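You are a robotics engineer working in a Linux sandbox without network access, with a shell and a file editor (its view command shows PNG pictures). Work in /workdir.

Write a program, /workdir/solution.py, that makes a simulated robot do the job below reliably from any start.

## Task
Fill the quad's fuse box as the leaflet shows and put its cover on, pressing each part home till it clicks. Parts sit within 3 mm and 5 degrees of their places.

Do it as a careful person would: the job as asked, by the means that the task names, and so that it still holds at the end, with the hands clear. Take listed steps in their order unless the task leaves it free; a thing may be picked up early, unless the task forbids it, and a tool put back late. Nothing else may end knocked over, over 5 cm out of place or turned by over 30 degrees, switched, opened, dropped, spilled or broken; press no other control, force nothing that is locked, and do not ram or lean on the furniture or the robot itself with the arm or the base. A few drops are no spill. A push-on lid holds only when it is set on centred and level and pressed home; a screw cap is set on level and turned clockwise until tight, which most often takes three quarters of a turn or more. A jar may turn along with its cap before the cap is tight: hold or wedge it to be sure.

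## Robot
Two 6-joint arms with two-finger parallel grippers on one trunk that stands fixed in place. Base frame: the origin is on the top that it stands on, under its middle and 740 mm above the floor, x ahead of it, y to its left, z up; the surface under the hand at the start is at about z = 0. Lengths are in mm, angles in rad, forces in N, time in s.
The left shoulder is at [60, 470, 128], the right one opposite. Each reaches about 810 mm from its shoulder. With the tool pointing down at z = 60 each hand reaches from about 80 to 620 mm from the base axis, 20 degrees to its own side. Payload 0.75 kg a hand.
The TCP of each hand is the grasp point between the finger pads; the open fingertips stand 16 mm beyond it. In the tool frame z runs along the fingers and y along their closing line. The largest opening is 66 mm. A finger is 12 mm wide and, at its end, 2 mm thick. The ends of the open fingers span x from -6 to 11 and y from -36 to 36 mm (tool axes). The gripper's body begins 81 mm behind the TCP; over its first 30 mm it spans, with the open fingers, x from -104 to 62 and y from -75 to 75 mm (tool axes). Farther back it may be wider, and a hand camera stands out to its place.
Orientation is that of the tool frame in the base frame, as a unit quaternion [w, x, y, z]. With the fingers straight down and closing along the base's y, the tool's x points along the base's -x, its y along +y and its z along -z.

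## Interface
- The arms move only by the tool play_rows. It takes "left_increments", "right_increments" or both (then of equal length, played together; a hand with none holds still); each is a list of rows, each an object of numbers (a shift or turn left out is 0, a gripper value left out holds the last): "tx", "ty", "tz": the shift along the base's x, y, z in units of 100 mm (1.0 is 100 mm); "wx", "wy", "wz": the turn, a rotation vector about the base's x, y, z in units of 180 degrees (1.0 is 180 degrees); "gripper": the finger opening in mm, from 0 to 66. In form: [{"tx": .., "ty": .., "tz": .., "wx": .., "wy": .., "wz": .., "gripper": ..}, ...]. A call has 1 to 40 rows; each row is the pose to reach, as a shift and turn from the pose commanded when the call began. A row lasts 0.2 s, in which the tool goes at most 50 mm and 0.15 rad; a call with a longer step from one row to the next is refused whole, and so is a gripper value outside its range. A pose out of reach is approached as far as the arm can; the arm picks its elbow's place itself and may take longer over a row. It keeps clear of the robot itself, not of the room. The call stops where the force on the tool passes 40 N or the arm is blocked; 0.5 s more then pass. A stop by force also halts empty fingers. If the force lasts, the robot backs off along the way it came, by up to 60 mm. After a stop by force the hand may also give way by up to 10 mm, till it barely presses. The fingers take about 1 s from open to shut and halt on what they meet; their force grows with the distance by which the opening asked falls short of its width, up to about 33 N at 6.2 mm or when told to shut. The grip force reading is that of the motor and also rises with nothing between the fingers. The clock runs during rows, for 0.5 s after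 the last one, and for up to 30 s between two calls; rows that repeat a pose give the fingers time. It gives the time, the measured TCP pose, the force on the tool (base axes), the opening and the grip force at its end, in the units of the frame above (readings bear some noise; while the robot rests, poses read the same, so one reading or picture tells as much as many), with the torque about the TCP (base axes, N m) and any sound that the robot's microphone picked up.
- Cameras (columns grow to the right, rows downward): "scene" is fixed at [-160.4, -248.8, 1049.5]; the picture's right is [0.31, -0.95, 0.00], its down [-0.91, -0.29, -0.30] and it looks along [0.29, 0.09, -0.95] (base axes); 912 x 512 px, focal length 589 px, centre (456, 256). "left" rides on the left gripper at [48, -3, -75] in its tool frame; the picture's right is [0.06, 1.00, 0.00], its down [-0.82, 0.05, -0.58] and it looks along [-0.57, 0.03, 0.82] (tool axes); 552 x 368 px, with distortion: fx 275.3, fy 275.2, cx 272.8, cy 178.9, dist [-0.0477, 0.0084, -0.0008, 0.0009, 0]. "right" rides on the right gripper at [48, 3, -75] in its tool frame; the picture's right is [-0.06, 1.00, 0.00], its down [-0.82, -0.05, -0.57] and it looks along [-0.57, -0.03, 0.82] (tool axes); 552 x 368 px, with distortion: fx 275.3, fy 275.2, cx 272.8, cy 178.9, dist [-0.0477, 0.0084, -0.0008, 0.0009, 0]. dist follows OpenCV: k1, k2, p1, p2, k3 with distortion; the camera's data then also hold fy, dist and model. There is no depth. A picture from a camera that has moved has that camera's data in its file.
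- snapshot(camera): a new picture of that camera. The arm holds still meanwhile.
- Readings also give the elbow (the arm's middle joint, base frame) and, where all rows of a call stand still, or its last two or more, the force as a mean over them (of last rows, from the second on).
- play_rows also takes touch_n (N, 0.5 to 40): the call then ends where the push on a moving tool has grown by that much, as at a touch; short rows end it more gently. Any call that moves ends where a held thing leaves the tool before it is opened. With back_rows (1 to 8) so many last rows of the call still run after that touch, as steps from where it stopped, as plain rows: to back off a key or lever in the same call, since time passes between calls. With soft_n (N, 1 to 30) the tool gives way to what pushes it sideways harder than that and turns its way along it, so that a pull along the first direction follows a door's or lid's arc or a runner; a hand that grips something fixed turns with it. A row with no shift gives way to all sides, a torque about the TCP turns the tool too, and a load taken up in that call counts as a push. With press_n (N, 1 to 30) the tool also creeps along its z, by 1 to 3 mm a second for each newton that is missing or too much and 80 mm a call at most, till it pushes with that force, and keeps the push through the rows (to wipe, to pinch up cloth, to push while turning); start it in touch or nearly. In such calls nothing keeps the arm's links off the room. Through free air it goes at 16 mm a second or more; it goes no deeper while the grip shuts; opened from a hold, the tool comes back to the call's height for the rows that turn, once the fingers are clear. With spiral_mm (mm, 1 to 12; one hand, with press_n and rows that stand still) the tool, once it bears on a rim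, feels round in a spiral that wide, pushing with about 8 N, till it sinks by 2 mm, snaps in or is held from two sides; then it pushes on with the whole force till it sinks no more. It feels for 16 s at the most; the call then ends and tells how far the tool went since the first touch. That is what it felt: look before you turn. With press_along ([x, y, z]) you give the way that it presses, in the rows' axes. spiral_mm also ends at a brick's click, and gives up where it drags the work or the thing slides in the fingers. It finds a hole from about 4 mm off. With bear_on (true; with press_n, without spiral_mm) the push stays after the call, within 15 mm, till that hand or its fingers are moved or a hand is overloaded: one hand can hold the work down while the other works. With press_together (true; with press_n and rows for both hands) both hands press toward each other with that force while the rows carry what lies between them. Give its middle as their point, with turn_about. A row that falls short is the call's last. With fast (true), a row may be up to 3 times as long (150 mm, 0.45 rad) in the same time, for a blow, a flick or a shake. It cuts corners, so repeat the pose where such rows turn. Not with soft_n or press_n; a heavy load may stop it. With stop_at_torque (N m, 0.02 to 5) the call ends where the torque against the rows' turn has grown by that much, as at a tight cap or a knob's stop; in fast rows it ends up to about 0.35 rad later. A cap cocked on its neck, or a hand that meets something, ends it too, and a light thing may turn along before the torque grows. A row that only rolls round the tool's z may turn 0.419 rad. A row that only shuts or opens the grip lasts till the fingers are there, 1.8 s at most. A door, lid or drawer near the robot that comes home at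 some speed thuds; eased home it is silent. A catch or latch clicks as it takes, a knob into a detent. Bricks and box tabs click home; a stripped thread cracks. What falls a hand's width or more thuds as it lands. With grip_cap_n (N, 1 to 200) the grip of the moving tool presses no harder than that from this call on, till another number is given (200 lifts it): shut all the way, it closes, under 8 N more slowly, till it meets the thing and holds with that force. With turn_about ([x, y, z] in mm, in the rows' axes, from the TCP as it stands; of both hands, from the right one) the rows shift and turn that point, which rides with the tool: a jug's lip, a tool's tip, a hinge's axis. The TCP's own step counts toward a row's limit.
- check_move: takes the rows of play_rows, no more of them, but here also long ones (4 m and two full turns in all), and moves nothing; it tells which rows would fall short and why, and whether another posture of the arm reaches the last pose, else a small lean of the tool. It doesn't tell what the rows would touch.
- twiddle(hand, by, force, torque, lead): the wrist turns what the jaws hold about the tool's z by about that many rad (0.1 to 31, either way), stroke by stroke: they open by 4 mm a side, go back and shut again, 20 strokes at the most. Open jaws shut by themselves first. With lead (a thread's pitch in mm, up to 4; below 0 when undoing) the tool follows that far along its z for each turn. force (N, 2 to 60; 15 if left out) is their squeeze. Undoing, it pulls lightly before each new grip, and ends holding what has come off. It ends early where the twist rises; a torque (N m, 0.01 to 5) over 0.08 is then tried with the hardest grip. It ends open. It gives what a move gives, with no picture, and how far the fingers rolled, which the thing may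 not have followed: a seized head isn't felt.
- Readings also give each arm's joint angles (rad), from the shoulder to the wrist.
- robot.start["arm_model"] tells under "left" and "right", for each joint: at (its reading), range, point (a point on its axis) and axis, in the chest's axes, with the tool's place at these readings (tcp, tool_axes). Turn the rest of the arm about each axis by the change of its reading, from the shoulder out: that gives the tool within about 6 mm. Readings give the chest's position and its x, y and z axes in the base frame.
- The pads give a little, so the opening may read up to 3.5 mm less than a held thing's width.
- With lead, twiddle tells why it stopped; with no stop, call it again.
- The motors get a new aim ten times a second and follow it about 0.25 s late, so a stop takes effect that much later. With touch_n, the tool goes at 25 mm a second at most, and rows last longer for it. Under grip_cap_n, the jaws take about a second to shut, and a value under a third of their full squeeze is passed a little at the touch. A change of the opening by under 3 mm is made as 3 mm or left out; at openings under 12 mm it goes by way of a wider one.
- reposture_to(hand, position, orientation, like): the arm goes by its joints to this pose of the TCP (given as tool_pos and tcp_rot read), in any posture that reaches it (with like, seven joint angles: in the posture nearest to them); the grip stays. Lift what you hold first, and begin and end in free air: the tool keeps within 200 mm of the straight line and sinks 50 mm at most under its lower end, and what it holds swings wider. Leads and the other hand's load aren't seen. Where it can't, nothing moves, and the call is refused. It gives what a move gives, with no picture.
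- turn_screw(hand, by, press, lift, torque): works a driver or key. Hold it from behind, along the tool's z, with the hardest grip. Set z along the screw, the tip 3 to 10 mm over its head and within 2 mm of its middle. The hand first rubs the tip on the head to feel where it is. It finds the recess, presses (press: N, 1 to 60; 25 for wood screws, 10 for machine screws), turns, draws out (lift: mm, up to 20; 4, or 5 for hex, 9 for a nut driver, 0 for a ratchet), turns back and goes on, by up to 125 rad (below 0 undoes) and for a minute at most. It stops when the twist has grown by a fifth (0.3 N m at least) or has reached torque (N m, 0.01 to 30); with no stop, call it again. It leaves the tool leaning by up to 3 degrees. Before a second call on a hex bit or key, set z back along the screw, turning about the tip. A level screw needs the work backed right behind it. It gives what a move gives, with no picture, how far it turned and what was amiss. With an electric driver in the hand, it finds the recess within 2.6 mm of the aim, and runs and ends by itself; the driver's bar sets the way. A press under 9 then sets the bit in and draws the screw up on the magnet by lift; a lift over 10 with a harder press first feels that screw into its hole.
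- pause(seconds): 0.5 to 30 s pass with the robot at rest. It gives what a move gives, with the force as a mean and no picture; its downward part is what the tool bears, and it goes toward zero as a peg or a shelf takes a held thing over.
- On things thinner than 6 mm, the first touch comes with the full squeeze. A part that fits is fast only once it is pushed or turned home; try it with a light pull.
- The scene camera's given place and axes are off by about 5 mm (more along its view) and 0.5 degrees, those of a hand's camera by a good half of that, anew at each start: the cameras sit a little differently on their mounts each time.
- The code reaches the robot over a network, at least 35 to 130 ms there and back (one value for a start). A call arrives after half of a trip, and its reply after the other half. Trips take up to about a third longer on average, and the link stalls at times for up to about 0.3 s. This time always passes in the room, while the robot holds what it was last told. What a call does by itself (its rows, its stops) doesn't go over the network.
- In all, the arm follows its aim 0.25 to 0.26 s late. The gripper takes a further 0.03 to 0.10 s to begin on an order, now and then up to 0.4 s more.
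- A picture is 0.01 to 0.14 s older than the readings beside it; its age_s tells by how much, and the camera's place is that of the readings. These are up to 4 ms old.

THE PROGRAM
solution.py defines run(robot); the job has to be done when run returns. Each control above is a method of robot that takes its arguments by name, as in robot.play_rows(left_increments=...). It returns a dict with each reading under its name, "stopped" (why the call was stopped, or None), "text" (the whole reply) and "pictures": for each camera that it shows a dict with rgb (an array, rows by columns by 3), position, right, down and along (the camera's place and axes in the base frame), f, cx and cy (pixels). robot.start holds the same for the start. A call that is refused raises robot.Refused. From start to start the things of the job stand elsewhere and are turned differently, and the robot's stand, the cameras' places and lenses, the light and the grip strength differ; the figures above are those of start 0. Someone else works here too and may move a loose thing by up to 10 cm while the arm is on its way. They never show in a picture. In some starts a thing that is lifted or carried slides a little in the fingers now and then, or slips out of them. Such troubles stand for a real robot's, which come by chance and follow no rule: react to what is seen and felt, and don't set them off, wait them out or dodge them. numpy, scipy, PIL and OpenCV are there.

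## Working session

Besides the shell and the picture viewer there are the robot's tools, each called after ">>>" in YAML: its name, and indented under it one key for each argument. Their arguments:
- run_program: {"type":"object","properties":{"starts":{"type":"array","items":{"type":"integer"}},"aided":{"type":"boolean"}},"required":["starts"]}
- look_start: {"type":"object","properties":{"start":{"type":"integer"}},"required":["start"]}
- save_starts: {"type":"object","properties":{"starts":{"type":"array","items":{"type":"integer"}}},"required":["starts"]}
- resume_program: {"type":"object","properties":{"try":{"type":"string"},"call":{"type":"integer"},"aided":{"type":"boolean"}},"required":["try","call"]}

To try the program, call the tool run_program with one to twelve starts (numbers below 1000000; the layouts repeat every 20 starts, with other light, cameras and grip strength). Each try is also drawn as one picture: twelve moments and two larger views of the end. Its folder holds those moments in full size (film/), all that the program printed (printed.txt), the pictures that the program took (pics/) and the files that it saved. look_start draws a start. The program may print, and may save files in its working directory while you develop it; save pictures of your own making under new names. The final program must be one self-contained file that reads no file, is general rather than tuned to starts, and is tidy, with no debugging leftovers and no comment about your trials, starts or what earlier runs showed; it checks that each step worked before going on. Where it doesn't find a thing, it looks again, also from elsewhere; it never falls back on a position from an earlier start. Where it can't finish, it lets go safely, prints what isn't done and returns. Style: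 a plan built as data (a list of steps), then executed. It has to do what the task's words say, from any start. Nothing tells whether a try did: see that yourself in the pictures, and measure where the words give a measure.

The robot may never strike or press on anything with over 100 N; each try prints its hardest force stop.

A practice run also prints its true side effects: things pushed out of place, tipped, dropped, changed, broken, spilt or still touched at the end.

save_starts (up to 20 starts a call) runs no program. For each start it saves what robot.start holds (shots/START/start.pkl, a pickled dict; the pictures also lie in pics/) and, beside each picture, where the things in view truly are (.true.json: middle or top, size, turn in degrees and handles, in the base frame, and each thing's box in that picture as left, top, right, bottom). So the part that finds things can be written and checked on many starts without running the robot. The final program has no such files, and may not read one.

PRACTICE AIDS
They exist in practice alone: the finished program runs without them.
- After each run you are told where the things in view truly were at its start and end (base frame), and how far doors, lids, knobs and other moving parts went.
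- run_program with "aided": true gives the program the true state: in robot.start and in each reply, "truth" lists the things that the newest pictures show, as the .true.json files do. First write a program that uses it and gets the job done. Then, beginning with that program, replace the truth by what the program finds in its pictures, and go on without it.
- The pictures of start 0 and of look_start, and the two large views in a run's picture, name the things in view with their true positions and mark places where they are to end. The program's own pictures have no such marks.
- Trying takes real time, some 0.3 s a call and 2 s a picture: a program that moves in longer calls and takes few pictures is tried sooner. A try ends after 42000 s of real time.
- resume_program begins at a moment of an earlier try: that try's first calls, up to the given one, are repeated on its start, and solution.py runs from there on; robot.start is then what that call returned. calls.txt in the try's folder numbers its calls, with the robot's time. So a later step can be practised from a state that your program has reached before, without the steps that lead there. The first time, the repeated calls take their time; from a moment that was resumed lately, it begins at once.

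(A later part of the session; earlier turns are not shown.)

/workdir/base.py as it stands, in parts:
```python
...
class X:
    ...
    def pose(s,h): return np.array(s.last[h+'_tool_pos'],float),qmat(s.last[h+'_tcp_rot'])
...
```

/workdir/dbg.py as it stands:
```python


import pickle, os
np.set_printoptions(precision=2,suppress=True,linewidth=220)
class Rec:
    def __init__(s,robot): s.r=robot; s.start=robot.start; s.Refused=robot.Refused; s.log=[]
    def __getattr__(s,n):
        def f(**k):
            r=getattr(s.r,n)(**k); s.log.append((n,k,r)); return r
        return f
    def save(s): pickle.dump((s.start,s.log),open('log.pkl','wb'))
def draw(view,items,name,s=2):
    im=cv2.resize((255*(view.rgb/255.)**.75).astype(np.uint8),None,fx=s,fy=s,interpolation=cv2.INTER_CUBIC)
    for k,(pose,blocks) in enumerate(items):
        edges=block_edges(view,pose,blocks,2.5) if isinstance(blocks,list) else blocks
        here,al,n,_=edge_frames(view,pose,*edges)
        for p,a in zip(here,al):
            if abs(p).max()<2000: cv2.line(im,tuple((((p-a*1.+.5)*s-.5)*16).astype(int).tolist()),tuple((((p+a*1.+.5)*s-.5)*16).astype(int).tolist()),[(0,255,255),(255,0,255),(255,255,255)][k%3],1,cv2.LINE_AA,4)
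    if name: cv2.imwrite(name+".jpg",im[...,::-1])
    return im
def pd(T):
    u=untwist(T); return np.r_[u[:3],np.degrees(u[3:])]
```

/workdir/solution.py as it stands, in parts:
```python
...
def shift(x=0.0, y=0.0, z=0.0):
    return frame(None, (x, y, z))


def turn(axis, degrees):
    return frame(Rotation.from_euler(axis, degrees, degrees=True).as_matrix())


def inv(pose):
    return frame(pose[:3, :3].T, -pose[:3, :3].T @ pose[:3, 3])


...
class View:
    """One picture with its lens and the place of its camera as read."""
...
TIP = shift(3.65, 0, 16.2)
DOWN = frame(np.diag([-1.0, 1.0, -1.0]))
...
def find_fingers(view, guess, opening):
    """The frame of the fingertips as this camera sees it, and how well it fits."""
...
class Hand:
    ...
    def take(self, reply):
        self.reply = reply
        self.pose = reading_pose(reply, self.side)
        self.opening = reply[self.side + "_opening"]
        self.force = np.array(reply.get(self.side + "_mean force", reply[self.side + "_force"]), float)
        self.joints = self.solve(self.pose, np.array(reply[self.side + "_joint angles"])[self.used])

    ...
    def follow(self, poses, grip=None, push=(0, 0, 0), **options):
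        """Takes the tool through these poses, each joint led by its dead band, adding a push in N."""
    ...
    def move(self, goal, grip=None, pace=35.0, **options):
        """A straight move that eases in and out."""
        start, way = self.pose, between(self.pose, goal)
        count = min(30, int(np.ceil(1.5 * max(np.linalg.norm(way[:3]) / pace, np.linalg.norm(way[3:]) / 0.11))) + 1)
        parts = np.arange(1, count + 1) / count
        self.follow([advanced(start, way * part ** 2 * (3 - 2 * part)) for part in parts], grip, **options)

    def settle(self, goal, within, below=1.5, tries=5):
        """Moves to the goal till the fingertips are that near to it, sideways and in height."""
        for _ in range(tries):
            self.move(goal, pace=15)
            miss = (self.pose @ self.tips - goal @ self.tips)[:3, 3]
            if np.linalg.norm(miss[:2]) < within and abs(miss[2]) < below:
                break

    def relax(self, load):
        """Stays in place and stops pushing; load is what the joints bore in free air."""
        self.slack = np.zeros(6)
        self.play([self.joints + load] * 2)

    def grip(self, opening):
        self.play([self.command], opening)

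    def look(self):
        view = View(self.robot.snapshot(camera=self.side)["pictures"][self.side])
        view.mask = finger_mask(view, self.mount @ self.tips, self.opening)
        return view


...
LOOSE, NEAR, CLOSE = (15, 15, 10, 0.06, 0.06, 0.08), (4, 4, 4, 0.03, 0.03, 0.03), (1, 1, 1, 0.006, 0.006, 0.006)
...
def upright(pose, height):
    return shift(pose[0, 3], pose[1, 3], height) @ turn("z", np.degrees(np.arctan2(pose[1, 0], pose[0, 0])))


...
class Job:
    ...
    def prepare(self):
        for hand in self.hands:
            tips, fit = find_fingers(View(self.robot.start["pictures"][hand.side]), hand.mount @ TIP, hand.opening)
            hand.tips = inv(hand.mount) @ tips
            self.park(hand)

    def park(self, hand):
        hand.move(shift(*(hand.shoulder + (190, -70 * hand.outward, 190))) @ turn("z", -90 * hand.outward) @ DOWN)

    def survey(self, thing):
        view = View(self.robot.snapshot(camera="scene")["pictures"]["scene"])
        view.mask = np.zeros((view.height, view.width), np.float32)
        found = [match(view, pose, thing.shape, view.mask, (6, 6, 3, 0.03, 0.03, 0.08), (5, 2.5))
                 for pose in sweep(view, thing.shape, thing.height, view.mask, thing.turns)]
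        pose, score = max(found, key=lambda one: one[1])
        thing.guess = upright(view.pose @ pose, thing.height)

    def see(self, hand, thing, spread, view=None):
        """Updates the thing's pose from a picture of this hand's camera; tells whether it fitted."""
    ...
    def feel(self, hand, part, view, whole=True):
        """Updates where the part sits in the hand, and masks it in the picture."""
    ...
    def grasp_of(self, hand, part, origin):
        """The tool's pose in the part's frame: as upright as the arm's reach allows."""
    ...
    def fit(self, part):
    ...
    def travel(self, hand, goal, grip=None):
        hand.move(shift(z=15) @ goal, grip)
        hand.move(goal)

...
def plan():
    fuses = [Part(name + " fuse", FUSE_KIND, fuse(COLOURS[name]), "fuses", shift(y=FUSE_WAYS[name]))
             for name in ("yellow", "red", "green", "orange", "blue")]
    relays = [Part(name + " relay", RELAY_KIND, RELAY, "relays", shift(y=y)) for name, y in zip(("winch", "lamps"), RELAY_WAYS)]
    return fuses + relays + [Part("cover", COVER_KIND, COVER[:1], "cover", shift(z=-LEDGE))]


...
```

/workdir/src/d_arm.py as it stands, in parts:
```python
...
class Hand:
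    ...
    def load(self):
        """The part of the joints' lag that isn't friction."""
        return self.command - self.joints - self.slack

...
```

View /workdir/runs/010_start2/film.png

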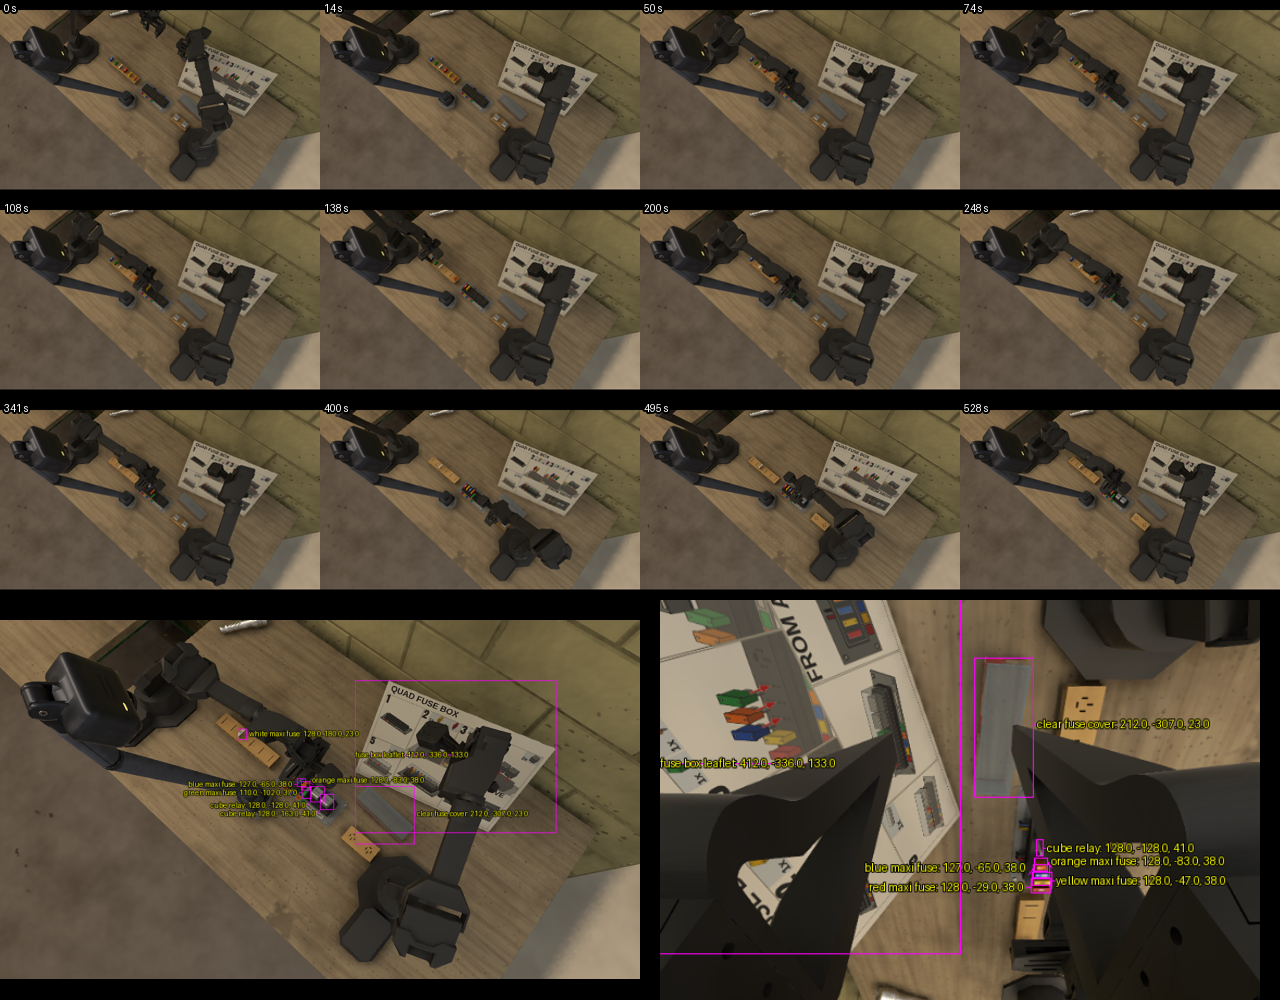

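```bash
cd /workdir; grep -n "left tip\|STUCK\|cover" runs/010_start16/printed.txt | cut -c1-150 | tail -4; tail -12 runs/010_start16/calls.txt; head -3 runs/010_start16/calls.txt; cat geo.py mont.py; python - <<'E'
import pickle
s,log=pickle.load(open('/workdir/runs/010_start16/log.pkl','rb'))
print(len(log)); print([ (i+1,n) for i,(n,k,r) in enumerate(log)][-12:])
for t in log[-1][2]['truth']: print(t)
print(s.keys())
E
```

```text
241:358 left tip [-0.7 -0.2] h 49.4 [-0.2  0.1  0.4] [ 1. -0. -3.]  ([278.0, -180.0, 41.0], 2, -90.0) 
277:408 left tip [-1.1  1.1] h 47.1 [-0.1  0.4  0.2] [-0. -0. -3.]  ([278.0, -213.0, 41.0], 2, -90.0) 
278:413 see cover sup 0.17 like 0.06 wide 15 [-21.5 -15.2  -7.4  -0.4   1.7  -6.3]
279:STUCK source
402 459.4 s play_rows
403 460.6 s play_rows
404 461.8 s play_rows
405 463.0 s play_rows
406 464.0 s play_rows
407 465.0 s play_rows
408 466.8 s play_rows
409 466.9 s snapshot
410 468.7 s check_move
411 471.2 s play_rows
412 472.2 s play_rows
413 472.3 s snapshot
1 5.3 s play_rows
2 10.6 s play_rows
3 10.6 s snapshot
import numpy as np, pickle, cv2
from scipy.spatial.transform import Rotation as Rot
def camR(p):
    R=np.array([p['right'],p['down'],p['along']],float).T
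    u,_,vt=np.linalg.svd(R); return u@vt
def proj(p,P,R=None,t=None):
    R=camR(p) if R is None else R; t=np.array(p['position']) if t is None else t
    c=(np.asarray(P,float)-t)@R
    x=c[...,0]/c[...,2]; y=c[...,1]/c[...,2]
    if 'dist' in p:
        k1,k2,p1,p2,k3=p['dist']; r2=x*x+y*y; k=1+k1*r2+k2*r2*r2+k3*r2**3
        x,y=x*k+2*p1*x*y+p2*(r2+2*x*x), y*k+p1*(r2+2*y*y)+2*p2*x*y
    return np.stack([p['f']*x+p['cx'],p.get('fy',p['f'])*y+p['cy']],-1)
def rect(p,x0,x1,y0,y1,z,s=4,R=None,t=None):
    xs=np.arange(x1,x0,-1/s); ys=np.arange(y1,y0,-1/s)
    X,Y=np.meshgrid(xs,ys,indexing='ij')
    uv=proj(p,np.stack([X,Y,X*0+z],-1),R,t).astype(np.float32)
    return cv2.remap(np.ascontiguousarray(p['rgb']),uv[...,0],uv[...,1],cv2.INTER_CUBIC)
def start(s): return pickle.load(open(f'/workdir/shots/{s}/start.pkl','rb'))
OFF={s:(0,0) for s in range(20)}; OFF[5]=(100,0)
for s in (11,12,14,16): OFF[s]=(150,-50)
import sys
from PIL import Image, ImageDraw
def mont(files,out,cols=3,scale=1.0,crop=None):
    ims=[]
    for f in files:
        im=Image.open(f).convert('RGB') if isinstance(f,str) else Image.fromarray(f)
        if crop: im=im.crop(crop)
        im=im.resize((int(im.width*scale),int(im.height*scale)),Image.LANCZOS)
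        if isinstance(f,str): ImageDraw.Draw(im).text((3,3),f.split('/')[-1],fill=(255,255,0))
        ims.append(im)
    w=max(i.width for i in ims);h=max(i.height for i in ims)
    cols=min(cols,len(ims))
    W=Image.new('RGB',(w*cols,h*((len(ims)+cols-1)//cols)))
    for i,im in enumerate(ims): W.paste(im,((i%cols)*w,(i//cols)*h))
    W.save(out)
if __name__=='__main__':
    mont(sys.argv[4:],sys.argv[1],int(sys.argv[2]),float(sys.argv[3]))
413
[(402, 'play_rows'), (403, 'play_rows'), (404, 'play_rows'), (405, 'play_rows'), (406, 'play_rows'), (407, 'play_rows'), (408, 'play_rows'), (409, 'snapshot'), (410, 'check_move'), (411, 'play_rows'), (412, 'play_rows'), (413, 'snapshot')]
{'name': 'yellow maxi fuse', 'centre': [278.0, -97.0, 38.0], 'size': [9.0, 29.0, 34.0], 'yaw': -90.0, 'tilt': 1, 'foot_top_z': [20.0, 55.0]}
{'name': 'green maxi fuse', 'centre': [277.0, -151.0, 38.0], 'size': [9.0, 29.0, 34.0], 'yaw': -90.0, 'tilt': 1, 'foot_top_z': [20.0, 55.0]}
{'name': 'orange maxi fuse', 'centre': [279.0, -133.0, 38.0], 'size': [9.0, 29.0, 34.0], 'yaw': -90.0, 'tilt': 0, 'foot_top_z': [21.0, 55.0]}
{'name': 'red maxi fuse', 'centre': [278.0, -79.0, 38.0], 'size': [9.0, 29.0, 34.0], 'yaw': -90.0, 'tilt': 0, 'foot_top_z': [20.0, 55.0]}
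{'name': 'blue maxi fuse', 'centre': [278.0, -115.0, 38.0], 'size': [9.0, 29.0, 34.0], 'yaw': -90.0, 'tilt': 0, 'foot_top_z': [20.0, 55.0]}
{'name': 'cube relay', 'centre': [278.0, -180.0, 41.0], 'size': [28.0, 28.0, 36.0], 'yaw': -90.0, 'tilt': 2, 'foot_top_z': [22.0, 59.0]}
{'name': 'cube relay', 'centre': [278.0, -213.0, 41.0], 'size': [28.0, 28.0, 36.0], 'yaw': -90.0, 'tilt': 2, 'foot_top_z': [22.0, 59.0]}
{'name': 'clear fuse cover', 'centre': [318.0, -385.0, 23.0], 'size': [174.0, 50.0, 46.0], 'yaw': -93.0, 'tilt': 0, 'foot_top_z': [0.0, 47.0]}
{'name': 'white maxi fuse', 'centre': [278.0, 130.0, 23.0], 'size': [9.0, 29.0, 34.0], 'yaw': -90.0, 'tilt': 0, 'foot_top_z': [6.0, 41.0]}
{'name': 'fuse box leaflet', 'centre': [515.0, -390.0, 133.0], 'size': [420.0, 193.0, 265.0], 'yaw': -85.0, 'tilt': 0, 'foot_top_z': [0.0, 265.0]}
dict_keys(['stopped', 'text', 't', 'left_tool_pos', 'left_tcp_rot', 'left_force', 'left_torque', 'left_opening', 'left_grasp_force', 'left_joint angles', 'left_elbow', 'right_tool_pos', 'right_tcp_rot', 'right_force', 'right_torque', 'right_opening', 'right_grasp_force', 'right_joint angles', 'right_elbow', 'chest position', 'chest axes', 'truth', 'pictures', 'arm_model'])
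```

```bash
cd /workdir; cat > replay.py <<'E'
import pickle,glob,sys,os
for f in sorted(glob.glob('/workdir/src/[a-e]_*.py')): exec(compile(open(f).read(),f,'exec'))
Job.note=lambda *a:None
class Replay:
    def __init__(s,run): s.start,s.log=pickle.load(open(f'/workdir/runs/{run}/log.pkl','rb')); s.i=0
    def __getattr__(s,n):
        def f(**k):
            m,_,r=s.log[s.i]; assert m==n,(s.i,m,n); s.i+=1; return r
        return f
r=Replay('010_start16'); job=Job(r); job.prepare(); job.survey(job.box)
for part in plan()[:7]: job.fit(part)
print(r.i)
st=dict(start=r.start,hands=[{k:v for k,v in h.__dict__.items() if k!='robot'} for h in job.hands],box=(job.box.guess,job.box.poses))
pickle.dump(st,open('/workdir/state16.pkl','wb'))
E
time python replay.py
cat > p9.py <<'E'

def run(robot):
    st=pickle.load(open('/workdir/state16.pkl','rb'))
    robot=Rec(robot); robot.start=st['start']
    job=Job(robot)
    for h,d in zip(job.hands,st['hands']): h.__dict__.update(d)
    job.box.guess,job.box.poses=st['box']
    for p in plan()[:7]: job.box.parts[p.seat[1,3]]=p.body
    left,hand=job.hands; part=plan()[-1]; kind=part.kind; source=job.sources['cover']
    try:
        # offset between readings and truth, from the box
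        off=job.box.poses['right']@inv(shift(278,-150,33))
        print(pd(off),pd(job.box.poses['right']))
        source.guess=upright(off@shift(318,-385,0)@turn('z',-3),0)
        grasp=job.grasp_of(hand,part,source.guess); job.grasp=grasp; print(pd(grasp))
        above=lambda thing,spot,height,tool: thing.poses.get(hand.side,thing.guess)@spot@shift(z=height)@tool
        I=np.eye(4)
        job.travel(hand,above(source,I,110,grasp),66); job.see(hand,source,LOOSE)
        hand.settle(above(source,I,70,grasp),1.5,3); job.see(hand,source,NEAR)
        hand.settle(above(source,I,32,grasp),1.5,3); job.see(hand,source,NEAR)
        hand.settle(above(source,I,0,grasp),1,2); job.see(hand,source,NEAR)
        hand.grip(0); print(hand.opening,hand.reply['right_grasp_force'])
        job.held=inv(hand.pose)@source.poses['right']
        job.feel(hand,part,hand.look(),False)
        for height in (10,30,100):
            hand.move(above(source,I,height,inv(job.held)),pace=15); job.note('lift',hand,part)
        job.feel(hand,part,hand.look(),False)
        job.travel(hand,above(job.box,part.seat,75,inv(job.held)))
        job.note('hover',hand,part); hand.look()
        left.move(job.box.guess@shift(0,190,90)@turn('z',-90)@DOWN); left.look()
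        for height in (50,30,22):
            hand.settle(above(job.box,part.seat,height,inv(job.held)),0.5,1.5)
            job.note('hover',hand,part); hand.look(); left.look()
        st=dict(start=st['start'],hands=[{k:v for k,v in h.__dict__.items() if k!='robot'} for h in job.hands],box=(job.box.guess,job.box.poses),held=job.held,grasp=grasp)
        pickle.dump(st,open('state.pkl','wb'))
    finally: robot.save()
E
cat src/[a-e]_*.py dbg.py dev.py p9.py > solution.py
```

```text
Traceback (most recent call last):
  File "/workdir/replay.py", line 11, in <module>
    for part in plan()[:7]: job.fit(part)
                            ~~~~~~~^^^^^^
  File "/workdir/src/e_work.py", line 156, in fit
    hand.settle(above(self.box, part.seat, kind.prongs + height, tool()), 0.3 + height / 12, 1 + height / 6)
    ~~~~~~~~~~~^^^^^^^^^^^^^^^^^^^^^^^^^^^^^^^^^^^^^^^^^^^^^^^^^^^^^^^^^^^^^^^^^^^^^^^^^^^^^^^^^^^^^^^^^^^^^
  File "/workdir/src/d_arm.py", line 138, in settle
    self.move(goal, pace=15)
    ~~~~~~~~~^^^^^^^^^^^^^^^
  File "/workdir/src/d_arm.py", line 133, in move
    self.follow([advanced(start, way * part ** 2 * (3 - 2 * part)) for part in parts], grip, **options)
    ~~~~~~~~~~~^^^^^^^^^^^^^^^^^^^^^^^^^^^^^^^^^^^^^^^^^^^^^^^^^^^^^^^^^^^^^^^^^^^^^^^^^^^^^^^^^^^^^^^^
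  File "/workdir/src/d_arm.py", line 126, in follow
    self.play(commands, grip, **options)
    ~~~~~~~~~^^^^^^^^^^^^^^^^^^^^^^^^^^^
  File "/workdir/src/d_arm.py", line 109, in play
    self.send(rows, **options)
    ~~~~~~~~~^^^^^^^^^^^^^^^^^
  File "/workdir/src/d_arm.py", line 93, in send
    self.take(self.robot.play_rows(**{self.side + "_increments": rows}, **options))
              ~~~~~~~~~~~~~~~~~~~~^^^^^^^^^^^^^^^^^^^^^^^^^^^^^^^^^^^^^^^^^^^^^^^^
  File "/workdir/replay.py", line 8, in f
    m,_,r=s.log[s.i]; assert m==n,(s.i,m,n); s.i+=1; return r
                             ^^^^
AssertionError: (216, 'snapshot', 'play_rows')

real	0m17.023s
user	0m21.167s
sys	0m1.413s
```

>>> resume_program:
  try: "010_start16"
  call: 408
  aided: true

```text
start 16: the program crashed; ended at 467 s after 0 calls; force stops 0; side effects: none; picture: runs/011_start16/film.png
truly, at the start (base frame, mm): yellow maxi fuse middle [278.0, 50.0, 23.0], turned -90.0 degrees; green maxi fuse middle [278.0, 170.0, 23.0], turned -90.0 degrees; orange maxi fuse middle [278.0, 10.0, 23.0], turned -90.0 degrees; red maxi fuse middle [278.0, 90.0, 23.0], turned -90.0 degrees; blue maxi fuse middle [278.0, 210.0, 23.0], turned -90.0 degrees; cube relay middle [253.0, -331.0, 26.0], turned -90.0 degrees; cube relay middle [253.0, -389.0, 26.0], turned -90.0 degrees; clear fuse cover middle [318.0, -385.0, 23.0], turned -93.0 degrees; white maxi fuse middle [278.0, 130.0, 23.0], turned -90.0 degrees; fuse box leaflet middle [515.0, -390.0, 133.0], turned -85.0 degrees
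truly, at the end (base frame, mm): yellow maxi fuse middle [278.0, -97.0, 38.0], turned -90.0 degrees; green maxi fuse middle [277.0, -151.0, 38.0], turned -90.0 degrees; orange maxi fuse middle [279.0, -133.0, 38.0], turned -90.0 degrees; red maxi fuse middle [278.0, -79.0, 38.0], turned -90.0 degrees; blue maxi fuse middle [278.0, -115.0, 38.0], turned -90.0 degrees; cube relay middle [278.0, -180.0, 41.0], turned -90.0 degrees; cube relay middle [278.0, -213.0, 41.0], turned -90.0 degrees; clear fuse cover middle [318.0, -385.0, 23.0], turned -93.0 degrees; fuse box leaflet middle [515.0, -390.0, 133.0], turned -85.0 degrees; white maxi fuse middle [278.0, 130.0, 23.0], turned -90.0 degrees
Traceback (most recent call last):
  File "solution.py", line 916, in run
    st=pickle.load(open('/workdir/state16.pkl','rb'))
                   ~~~~^^^^^^^^^^^^^^^^^^^^^^^^^^^^^
FileNotFoundError: [Errno 2] No such file or directory: '/workdir/state16.pkl'
```

```bash
cd /workdir; python - <<'E'
s=open('p9.py').read()
a=s.index("    st=pickle.load"); b=s.index("    for p in plan()")
s=s[:a]+'''    start0=pickle.load(open('/workdir/runs/010_start16/log.pkl','rb'))[0]; now=robot.start
    robot=Rec(robot); robot.start=start0; st=dict(start=start0)
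    job=Job(robot)
    for hand in job.hands:
        tips,fit=find_fingers(View(start0["pictures"][hand.side]),hand.mount@TIP,hand.opening); hand.tips=inv(hand.mount)@tips
        hand.take(now); hand.command=hand.joints
    job.box.guess=shift(278,-150,33)
'''+s[b:]
s=s.replace("        # offset","        job.see(hand,job.box,LOOSE)\n        # offset")
open('p9.py','w').write(s)
E
cat src/[a-e]_*.py dbg.py dev.py p9.py > solution.py
```

```text
(no output)
```

>>> resume_program:
  try: "010_start16"
  call: 408
  aided: true

```text
start 16: the program ran to its end; ended at 519 s after 49 calls; force stops 2, the hardest at 40 N; side effects: fb cover is still touched; picture: runs/012_start16/film.png
truly, at the start (base frame, mm): yellow maxi fuse middle [278.0, 50.0, 23.0], turned -90.0 degrees; green maxi fuse middle [278.0, 170.0, 23.0], turned -90.0 degrees; orange maxi fuse middle [278.0, 10.0, 23.0], turned -90.0 degrees; red maxi fuse middle [278.0, 90.0, 23.0], turned -90.0 degrees; blue maxi fuse middle [278.0, 210.0, 23.0], turned -90.0 degrees; cube relay middle [253.0, -331.0, 26.0], turned -90.0 degrees; cube relay middle [253.0, -389.0, 26.0], turned -90.0 degrees; clear fuse cover middle [318.0, -385.0, 23.0], turned -93.0 degrees; white maxi fuse middle [278.0, 130.0, 23.0], turned -90.0 degrees; fuse box leaflet middle [515.0, -390.0, 133.0], turned -85.0 degrees
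truly, at the end (base frame, mm): yellow maxi fuse middle [278.0, -97.0, 38.0], turned -90.0 degrees; green maxi fuse middle [277.0, -151.0, 38.0], turned -90.0 degrees; orange maxi fuse middle [279.0, -133.0, 38.0], turned -90.0 degrees; red maxi fuse middle [278.0, -79.0, 38.0], turned -90.0 degrees; blue maxi fuse middle [278.0, -115.0, 38.0], turned -90.0 degrees; cube relay middle [278.0, -180.0, 41.0], turned -90.0 degrees; cube relay middle [278.0, -213.0, 41.0], turned -90.0 degrees; clear fuse cover middle [282.0, -160.0, 63.0], turned -91.0 degrees; white maxi fuse middle [278.0, 130.0, 23.0], turned -90.0 degrees; fuse box leaflet middle [515.0, -390.0, 133.0], turned -85.0 degrees
1 see box sup 0.79 like 0.89 wide 15 [ 2.   6.6 -1.4  0.9  0.1 -0.5]
[ 3.27  9.55  1.64  0.89  0.13 -0.5 ] [ 280.03 -143.35   31.64    0.89    0.13   -0.5 ]
[  -1.79   -0.68   44.29  127.01 -127.47   -0.09]
5 see cover sup 0.91 like 0.58 wide 15 [  5.8   6.3 -13.5   5.8   0.1   1.5]
11 see cover sup 0.79 like 0.50 wide None [-0.5 -3.9  5.8 -1.5 -0.9 -0.4]
11 see cover sup 0.78 like 0.46 wide 4 [ 0.4  1.  -3.2  5.   0.5  0.9]
11 see cover sup 0.77 like 0.46 wide 15 [ 0.4  2.9 -6.3  7.9  1.5  1.6]
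14 see cover sup 0.92 like 0.45 wide None [-1.5 -4.8  7.5 -2.9 -0.2 -0.6]
14 see cover sup 1.00 like 0.45 wide 4 [-2.  -5.5 10.2 -5.  -0.6 -1.2]
14 see cover sup 0.91 like 0.45 wide 15 [-1.5 -4.8  7.6 -3.  -0.2 -0.7]
17 see cover sup 0.75 like -0.20 wide None [ 0.1  3.9  3.5 -3.5 -0.4 -0.6]
17 see cover sup 0.43 like -0.13 wide 4 [-1.9  4.4  5.7 -0.5  1.5 -3.1]
17 see cover sup 0.36 like 0.50 wide 15 [-15.1 -20.9  -3.7   0.1   8.8  -3.3]
49.3 33.1
19 feel cover sup 0.48 [-0.8  1.7  5.  -3.6  0.2 -0.3] 49.3
20 lift tip [  46.5 -228.8] h -12.9 [ 4.7 -0.1 -1.6] [ 3.  1. -2.]  ([322.0, -387.0, 29.0], 3, -92.0) 
21 lift tip [  44.2 -232.5] h 4.9 [ 5.   0.4 -1.6] [-1.  0. -4.]  ([320.0, -391.0, 47.0], 3, -92.0) 
22 lift tip [  49.8 -238.6] h 75.0 [ 5.  -0.4 -1.8] [-1. -0. -4.]  ([326.0, -399.0, 111.0], 4, -92.0) 
23 feel cover sup 0.80 [-0.2  1.8  6.3 -4.6  0.2 -0.4] 49.0
25 hover tip [1.4 0.2] h 76.6 [-0.3 -0.2 -0.2] [0. 1. 1.]  ([281.0, -159.0, 117.0], 0, -90.0) 
33 hover tip [ 6.3 -4.8] h 50.2 [-0.2 -0.  -2.2] [  3. -19.   2.]  ([286.0, -164.0, 91.0], 0, -92.0) 
40 hover tip [ 3.5 -1.2] h 30.8 [ 0.3 -0.1 -0.5] [ 12. -25.  21.]  ([283.0, -161.0, 72.0], 0, -90.0) 
47 hover tip [ 2.3 -1. ] h 22.5 [-0.1 -0.2 -1. ] [ 0. -8.  3.]  ([282.0, -160.0, 63.0], 0, -91.0)
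```

```bash
cd /workdir; R=runs/012_start16; ls $R $R/pics | tr '\n' ' '; python mont.py v/m1.png 3 0.85 $(ls $R/pics/*.png | grep -v "000_" | head -14 | tail -13 | sed -n '1p;2p;3p;4p;5p;6p;7p;8p;9p')
```

```text
runs/012_start16: calls.txt d001_see.jpg d005_see.jpg d011_see.jpg d014_see.jpg d017_see.jpg d019_feel.jpg d023_feel.jpg film film.png log.pkl pics printed.txt solution.py state.pkl  runs/012_start16/pics: 455_right.json 455_right.png 459_right.json 459_right.png 465_right.json 465_right.png 468_right.json 468_right.png 471_right.json 471_right.png 473_right.json 473_right.png 478_right.json 478_right.png 481_right.json 481_right.png 483_left.json 483_left.png 489_right.json 489_right.png 490_left.json 490_left.png 496_right.json 496_right.png 497_left.json 497_left.png 504_right.json 504_right.png 505_left.json 505_left.png 
```

View /workdir/v/m1.png

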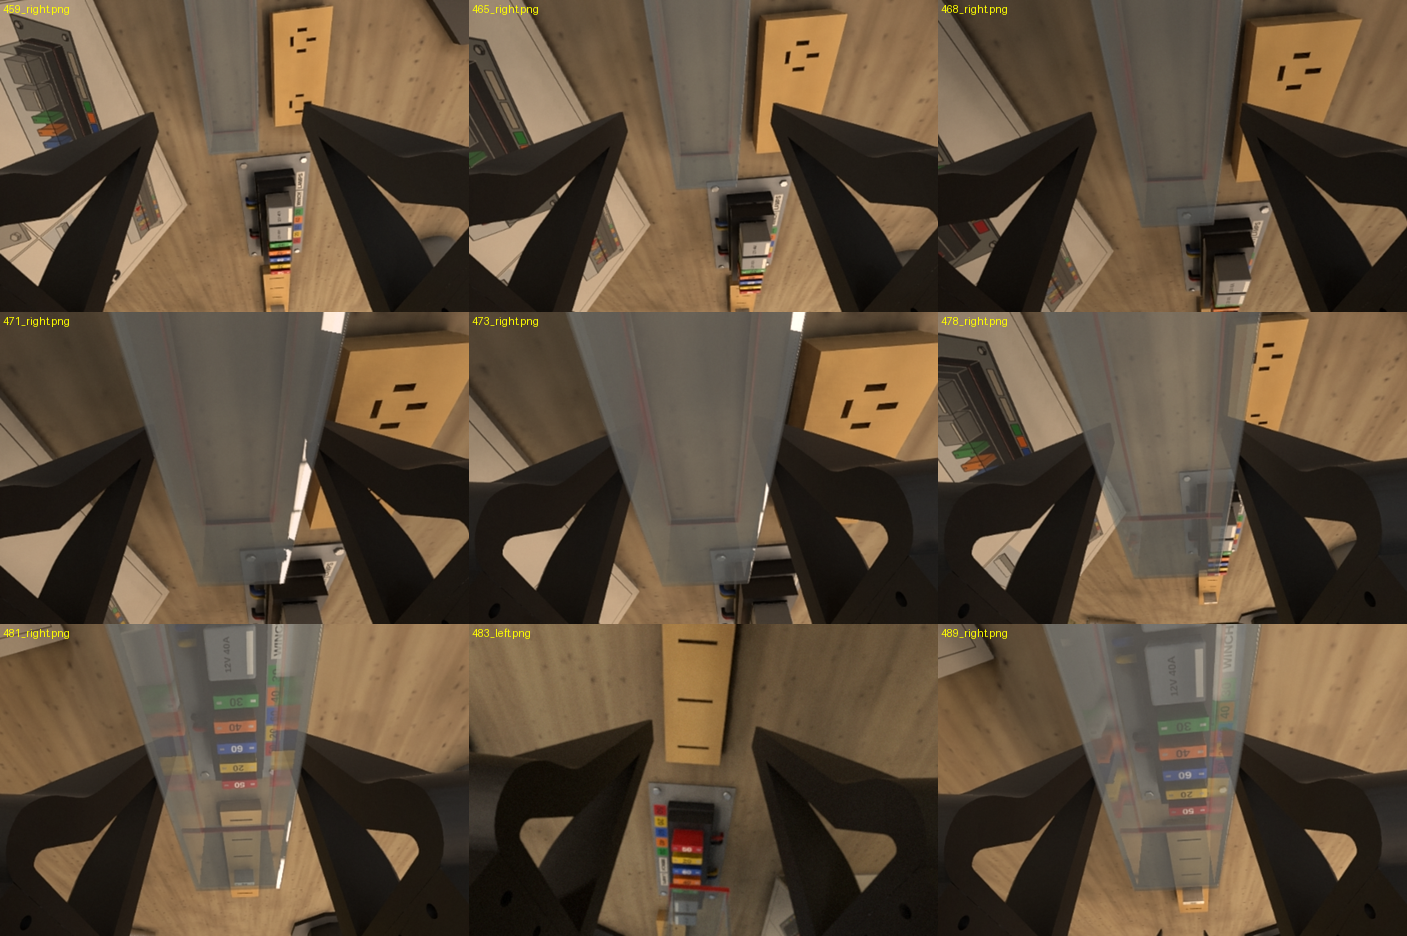

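```bash
cd /workdir; R=runs/012_start16; python mont.py v/m1.png 2 1.25 $R/pics/504_right.png $R/pics/505_left.png $R/pics/490_left.png $R/pics/497_left.png; python - <<'E'
import pickle
s,log=pickle.load(open('/workdir/runs/012_start16/log.pkl','rb'))
for i,(n,k,r) in enumerate(log):
    if r.get('stopped'): print(i+1,r['stopped'])
E
```

```text
31 stopped in row 3 (right hand): the force on the tool passed its limit at 40 N (the readings are from after the stop) (hand on the other arm); the commanded pose is now the measured one
45 stopped in row 2 (right hand): the force on the tool passed its limit at 40 N (the readings are from after the stop) (hand on the other arm); the commanded pose is now the measured one
```

View /workdir/v/m1.png

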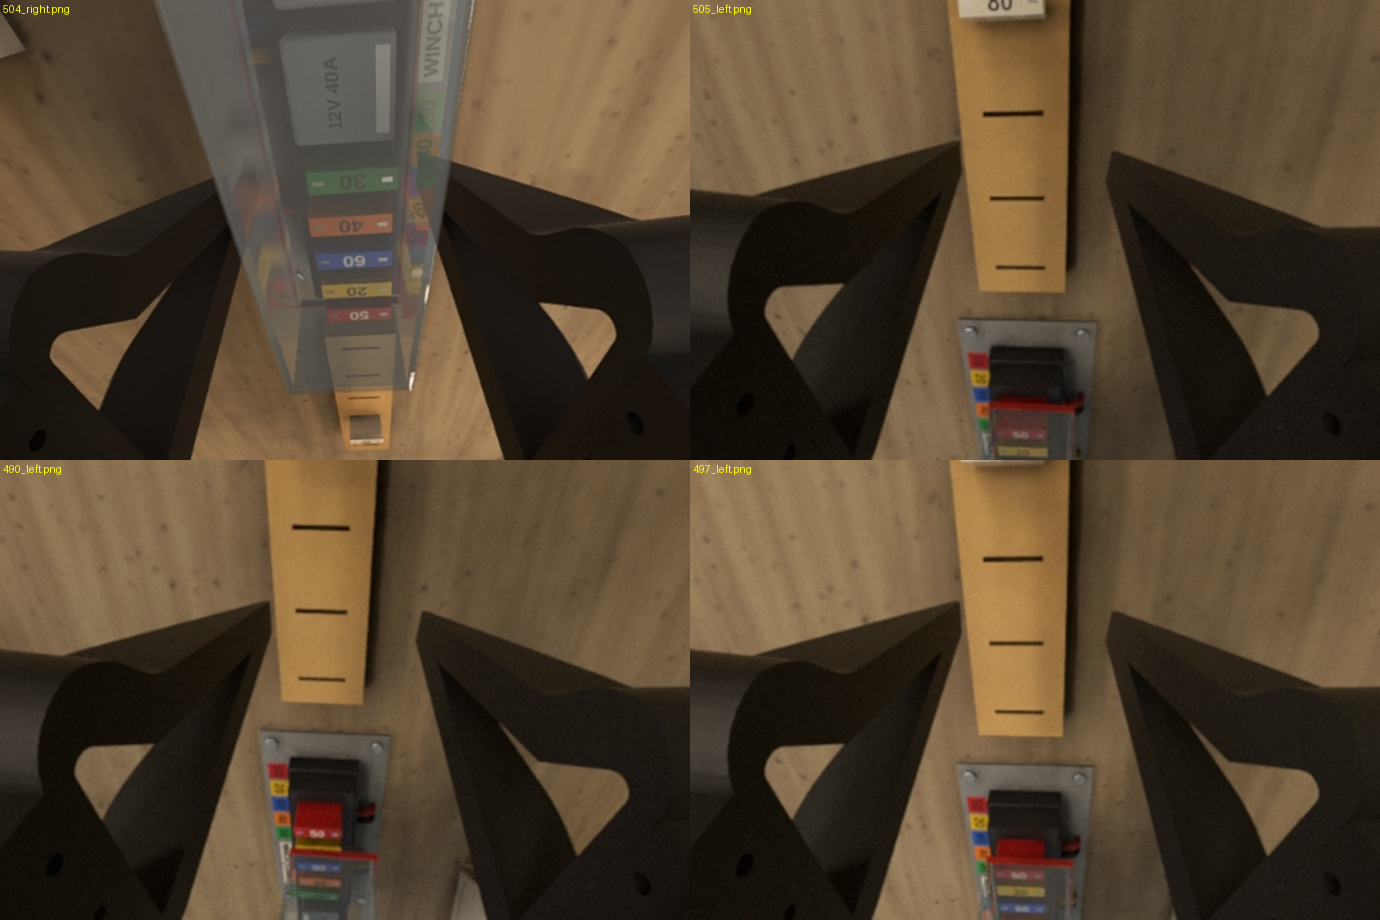

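```bash
cd /workdir; python - <<'E'
import cv2,numpy as np
R='runs/012_start16/pics/'
def z(f,x0,x1,y0,y1,s,g=1):
    im=cv2.imread(R+f)[y0:y1,x0:x1].astype(np.float32)
    im=cv2.resize(im,None,fx=s,fy=s,interpolation=cv2.INTER_CUBIC)
    m=np.median(im); return np.clip((im-m)*g+120,0,255).astype(np.uint8)
a=z('478_right.png',120,400,0,330,2.6,2.5); b=z('473_right.png',120,400,0,330,2.6,2.5)
cv2.imwrite('v/m1.png',np.hstack([a,b]))
E
```

```text
(no output)
```

View /workdir/v/m1.png

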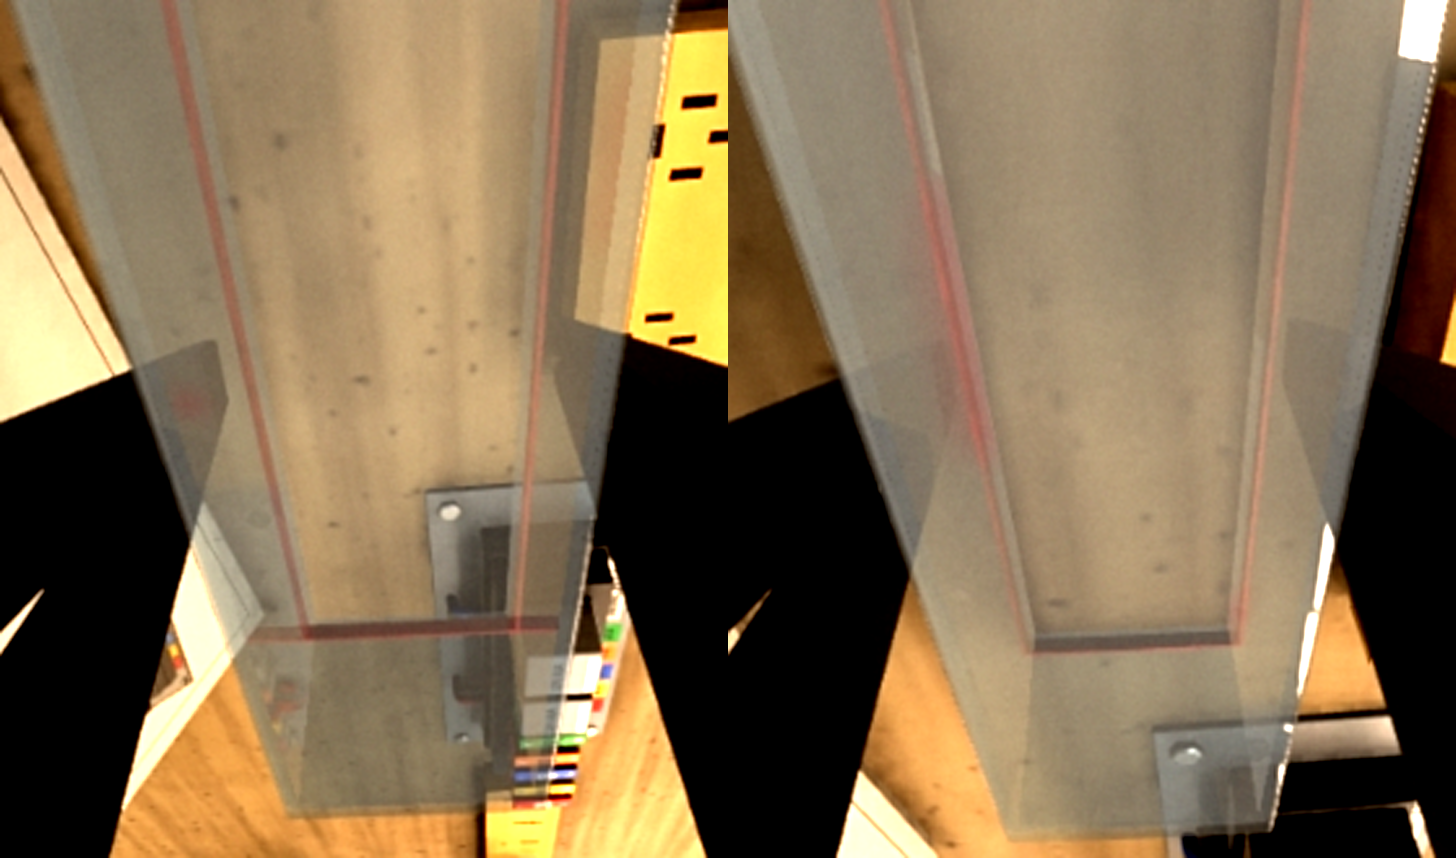

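```bash
cd /workdir; tail -1 runs/012_start16/calls.txt; cat > p10.py <<'E'

def run(robot):
    st=pickle.load(open('/workdir/runs/012_start16/state.pkl','rb'))
    robot=Rec(robot); robot.start=st['start']
    job=Job(robot)
    for h,d in zip(job.hands,st['hands']): h.__dict__.update(d)
    job.box.guess,job.box.poses=st['box']; job.held=st['held']; job.grasp=st['grasp']
    left,hand=job.hands; part=plan()[-1]
    def truth():
        t=[t for t in hand.reply['truth'] if 'cover' in t['name']][0]; return np.array([t['centre'][0]-278,t['centre'][1]+150,t['centre'][2]-23.25-15,t['yaw']+90,t['tilt']])
    try:
        job.park(left)
        seat=job.box.poses['right']@part.seat
        at=lambda x,y,z,w=0: seat@shift(x,y,z)@turn('z',w)@inv(job.held)
        mine=lambda: pd(inv(seat)@hand.pose@job.held)
        es=[]
        for x,y,z,w in ((0,8,26,0),(-1,8.5,25,0.3),(-1.3,9,24,0.6),(-1.6,9.3,23,0.3)):
            hand.settle(at(x,y,z,w),0.5); m=mine(); t=truth(); es.append(np.r_[m[:3]-t[:3],m[5]-t[3]]); print(m.round(1),t,es[-1].round(1))
        e=np.mean(es,0); seat=seat@shift(*e[:3])@turn('z',e[3]); print('e',e)
        for x,y,w in ((0,0,0),(0,2,0),(0,3.5,0),(0,-3,0),(2,0,0),(-3,0,0),(0,0,1.5),(0,0,0)):
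            hand.settle(at(x,y,25,w),0.5); hand.look(); load=hand.load; print('--',x,y,w)
            for z in (23,21,19,17,15,13,11):
                hand.follow([at(x,y,z,w)]*2); 
                if z<20: print(mine().round(1),truth(),hand.force.round(0),hand.reply.get('heard',''))
                if hand.force[2]>9: break
            if (x,y,w)!=(0,0,0) or not hasattr(job,'once'):
                job.once=1; hand.relax(load); m=mine(); hand.move(at(m[0],m[1],24,m[5]),pace=10)
        hand.look(); stalled=False; hand.sounds=[]
        for i in range(25):
            m=mine(); hand.follow([at(m[0]*.7,m[1]*.7,m[2]-1.5,m[5]*.7)]*3,push=-seat[:3,2]*2.5*stalled); stalled=m[2]-mine()[2]<0.5
            print(mine().round(1),truth(),hand.force.round(0),hand.reply.get('heard',''))
            if hand.sounds or hand.force[2]>34: break
        hand.relax(load); hand.look(); hand.grip(66); hand.look(); hand.move(shift(z=45)@hand.pose,pace=15); hand.look();  hand.move(shift(0,-50,35)@hand.pose,pace=15); hand.look(); print(truth())
    finally: robot.save(); print(' '*1500)
E
cat src/[a-e]_*.py dbg.py dev.py p10.py > solution.py
```

```text
457 518.7 s snapshot
```

>>> resume_program:
  try: "012_start16"
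  call: 457
  aided: true

```text
start 16: the program ran to its end; ended at 656 s after 129 calls; force stops 34, the hardest at 48 N; side effects: none; picture: runs/013_start16/film.png
truly, at the start (base frame, mm): yellow maxi fuse middle [278.0, 50.0, 23.0], turned -90.0 degrees; green maxi fuse middle [278.0, 170.0, 23.0], turned -90.0 degrees; orange maxi fuse middle [278.0, 10.0, 23.0], turned -90.0 degrees; red maxi fuse middle [278.0, 90.0, 23.0], turned -90.0 degrees; blue maxi fuse middle [278.0, 210.0, 23.0], turned -90.0 degrees; cube relay middle [253.0, -331.0, 26.0], turned -90.0 degrees; cube relay middle [253.0, -389.0, 26.0], turned -90.0 degrees; clear fuse cover middle [318.0, -385.0, 23.0], turned -93.0 degrees; white maxi fuse middle [278.0, 130.0, 23.0], turned -90.0 degrees; fuse box leaflet middle [515.0, -390.0, 133.0], turned -85.0 degrees
truly, at the end (base frame, mm): yellow maxi fuse middle [278.0, -97.0, 38.0], turned -90.0 degrees; green maxi fuse middle [278.0, -151.0, 38.0], turned -90.0 degrees; orange maxi fuse middle [279.0, -133.0, 38.0], turned -90.0 degrees; red maxi fuse middle [278.0, -79.0, 38.0], turned -90.0 degrees; blue maxi fuse middle [278.0, -115.0, 38.0], turned -90.0 degrees; cube relay middle [278.0, -179.0, 40.0], turned -90.0 degrees; cube relay middle [278.0, -213.0, 41.0], turned -90.0 degrees; clear fuse cover middle [278.0, -172.0, 47.0], turned -90.0 degrees; fuse box leaflet middle [515.0, -390.0, 133.0], turned -85.0 degrees; white maxi fuse middle [278.0, 130.0, 23.0], turned -90.0 degrees
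  25.] 
[ 6.2 -9.9 15.3 -0.5 -0.3 -0.1] [  6.   -19.    17.75   0.     0.  ] [ -5. -26.  29.] 
[ 6.3 -9.8 15.3 -0.3 -0.4 -0.1] [  6.   -19.    17.75   0.     0.  ] [ 1. -6. 15.] 
[ 6.3 -9.7 15.2 -0.3 -0.3 -0.1] [  6.   -19.    17.75   0.     0.  ] [ -3. -14.  15.] 
[ 6.4 -9.3 15.2 -0.2 -0.1 -0. ] [  6.   -19.    17.75   0.     0.  ] [ -3. -18.  18.] 
[ 6.5 -9.3 15.2 -0.2 -0.1 -0. ] [  6.   -19.    17.75   0.     0.  ] [ -3. -22.  25.] 
[ 6.5 -9.6 15.3 -0.2 -0.1  0. ] [  6.   -19.    17.75   0.     0.  ] [ -4. -26.  29.] 
[ 6.5 -9.7 15.2 -0.3 -0.  -0. ] [  6.   -19.    17.75   0.     0.  ] [ -5. -12.  10.] 
[ 6.7 -9.7 15.3 -0.3  0.1  0. ] [  6.   -19.    17.75   0.     0.  ] [ -6. -16.  16.] 
[ 6.6 -9.5 15.2 -0.3 -0.3  0. ] [  6.   -19.    17.75   0.     0.  ] [ -0. -15.  26.] 
[ 6.7 -9.5 15.2 -0.3 -0.3  0. ] [  6.   -19.    17.75   0.     0.  ] [ -3. -22.  28.] 
[ 6.7 -9.7 15.4 -0.3 -0.3  0. ] [  6.   -19.    17.75   0.     0.  ] [ -4. -25.  32.] 
[  0.   -22.     8.75   0.     6.  ]
```

```bash
cd /workdir; cat runs/013_start16/printed.txt | cut -c1-130
```

```text
[  4.3 -10.   27.2  -2.8   0.    0.4] [  6.   -20.    17.75   1.     1.  ] [-1.7 10.   9.4 -0.6]
[ 4.9 -8.9 27.1 -2.5 -0.2  0.3] [  6.   -19.    17.75   1.     1.  ] [-1.1 10.1  9.3 -0.7]
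[ 5.2 -8.6 26.8 -2.5 -0.2  0.4] [  7.   -19.    17.75   1.     0.  ] [-1.8 10.4  9.  -0.6]
[ 5.4 -8.  26.5 -2.3 -0.5  0.2] [  7.   -19.    17.75   1.     0.  ] [-1.6 11.   8.8 -0.8]
e [-1.55 10.39  9.14 -0.66]
-- 0 0 0
-- 0 2 0
-- 0 3.5 0
-- 0 -3 0
-- 2 0 0
-- -3 0 0
-- 0 0 1.5
-- 0 0 0
[ 5.6 -8.5 19.4 -0.3 -0.2 -0.3] [  5.   -18.    21.75   0.     3.  ] [  2. -12.   6.] 
[ 5.5 -8.6 18.9 -0.1 -0.2 -0.4] [  5.   -18.    21.75   0.     2.  ] [  1. -22.  15.] 
[ 5.3 -9.5 16.5 -0.6 -0.  -0.4] [  5.   -19.    18.75   0.     1.  ] [ -3. -30.  14.] 
[  5.4 -10.   15.6  -0.5  -0.1  -0.4] [  5.   -19.    17.75   0.     0.  ] [  1. -27.  22.] 
[  5.5 -10.3  15.7  -0.3  -0.3  -0.4] [  5.   -19.    17.75   0.     0.  ] [  1. -32.  27.] 
[  5.6 -10.3  15.7  -0.3  -0.3  -0.4] [  5.   -19.    17.75   0.     0.  ] [ -3. -10.   9.] 
[  5.8 -10.2  15.6  -0.4  -0.2  -0.3] [  6.   -19.    17.75   0.     0.  ] [ -4. -16.  15.] 
[  5.9 -10.   15.6  -0.4  -0.2  -0.3] [  6.   -19.    17.75   0.     0.  ] [ -5. -20.  18.] 
[ 5.8 -9.9 15.5 -0.3 -0.1 -0.3] [  6.   -19.    17.75   0.     0.  ] [ -6. -25.  24.] 
[  5.8 -10.2  15.6  -0.3  -0.1   0. ] [  6.   -19.    17.75   0.     0.  ] [ -5. -28.  28.] 
[  5.8 -10.1  15.5  -0.3  -0.    0. ] [  6.   -19.    17.75   0.     0.  ] [-2. -9. 12.] 
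[  5.8 -10.   15.5  -0.3  -0.   -0. ] [  6.   -19.    17.75   0.     0.  ] [ -2. -13.  21.] 
[ 6.  -9.7 15.3 -0.3 -0.3 -0.1] [  6.   -19.    17.75   0.     0.  ] [ -2. -18.  25.] 
[ 6.  -9.7 15.3 -0.3 -0.3 -0.1] [  6.   -19.    17.75   0.     0.  ] [ -5. -24.  25.] 
[ 6.2 -9.9 15.3 -0.5 -0.3 -0.1] [  6.   -19.    17.75   0.     0.  ] [ -5. -26.  29.] 
[ 6.3 -9.8 15.3 -0.3 -0.4 -0.1] [  6.   -19.    17.75   0.     0.  ] [ 1. -6. 15.] 
[ 6.3 -9.7 15.2 -0.3 -0.3 -0.1] [  6.   -19.    17.75   0.     0.  ] [ -3. -14.  15.] 
[ 6.4 -9.3 15.2 -0.2 -0.1 -0. ] [  6.   -19.    17.75   0.     0.  ] [ -3. -18.  18.] 
[ 6.5 -9.3 15.2 -0.2 -0.1 -0. ] [  6.   -19.    17.75   0.     0.  ] [ -3. -22.  25.] 
[ 6.5 -9.6 15.3 -0.2 -0.1  0. ] [  6.   -19.    17.75   0.     0.  ] [ -4. -26.  29.] 
[ 6.5 -9.7 15.2 -0.3 -0.  -0. ] [  6.   -19.    17.75   0.     0.  ] [ -5. -12.  10.] 
[ 6.7 -9.7 15.3 -0.3  0.1  0. ] [  6.   -19.    17.75   0.     0.  ] [ -6. -16.  16.] 
[ 6.6 -9.5 15.2 -0.3 -0.3  0. ] [  6.   -19.    17.75   0.     0.  ] [ -0. -15.  26.] 
[ 6.7 -9.5 15.2 -0.3 -0.3  0. ] [  6.   -19.    17.75   0.     0.  ] [ -3. -22.  28.] 
[ 6.7 -9.7 15.4 -0.3 -0.3  0. ] [  6.   -19.    17.75   0.     0.  ] [ -4. -25.  32.] 
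[  0.   -22.     8.75   0.     6.  ]
                                                                                                                                  
```

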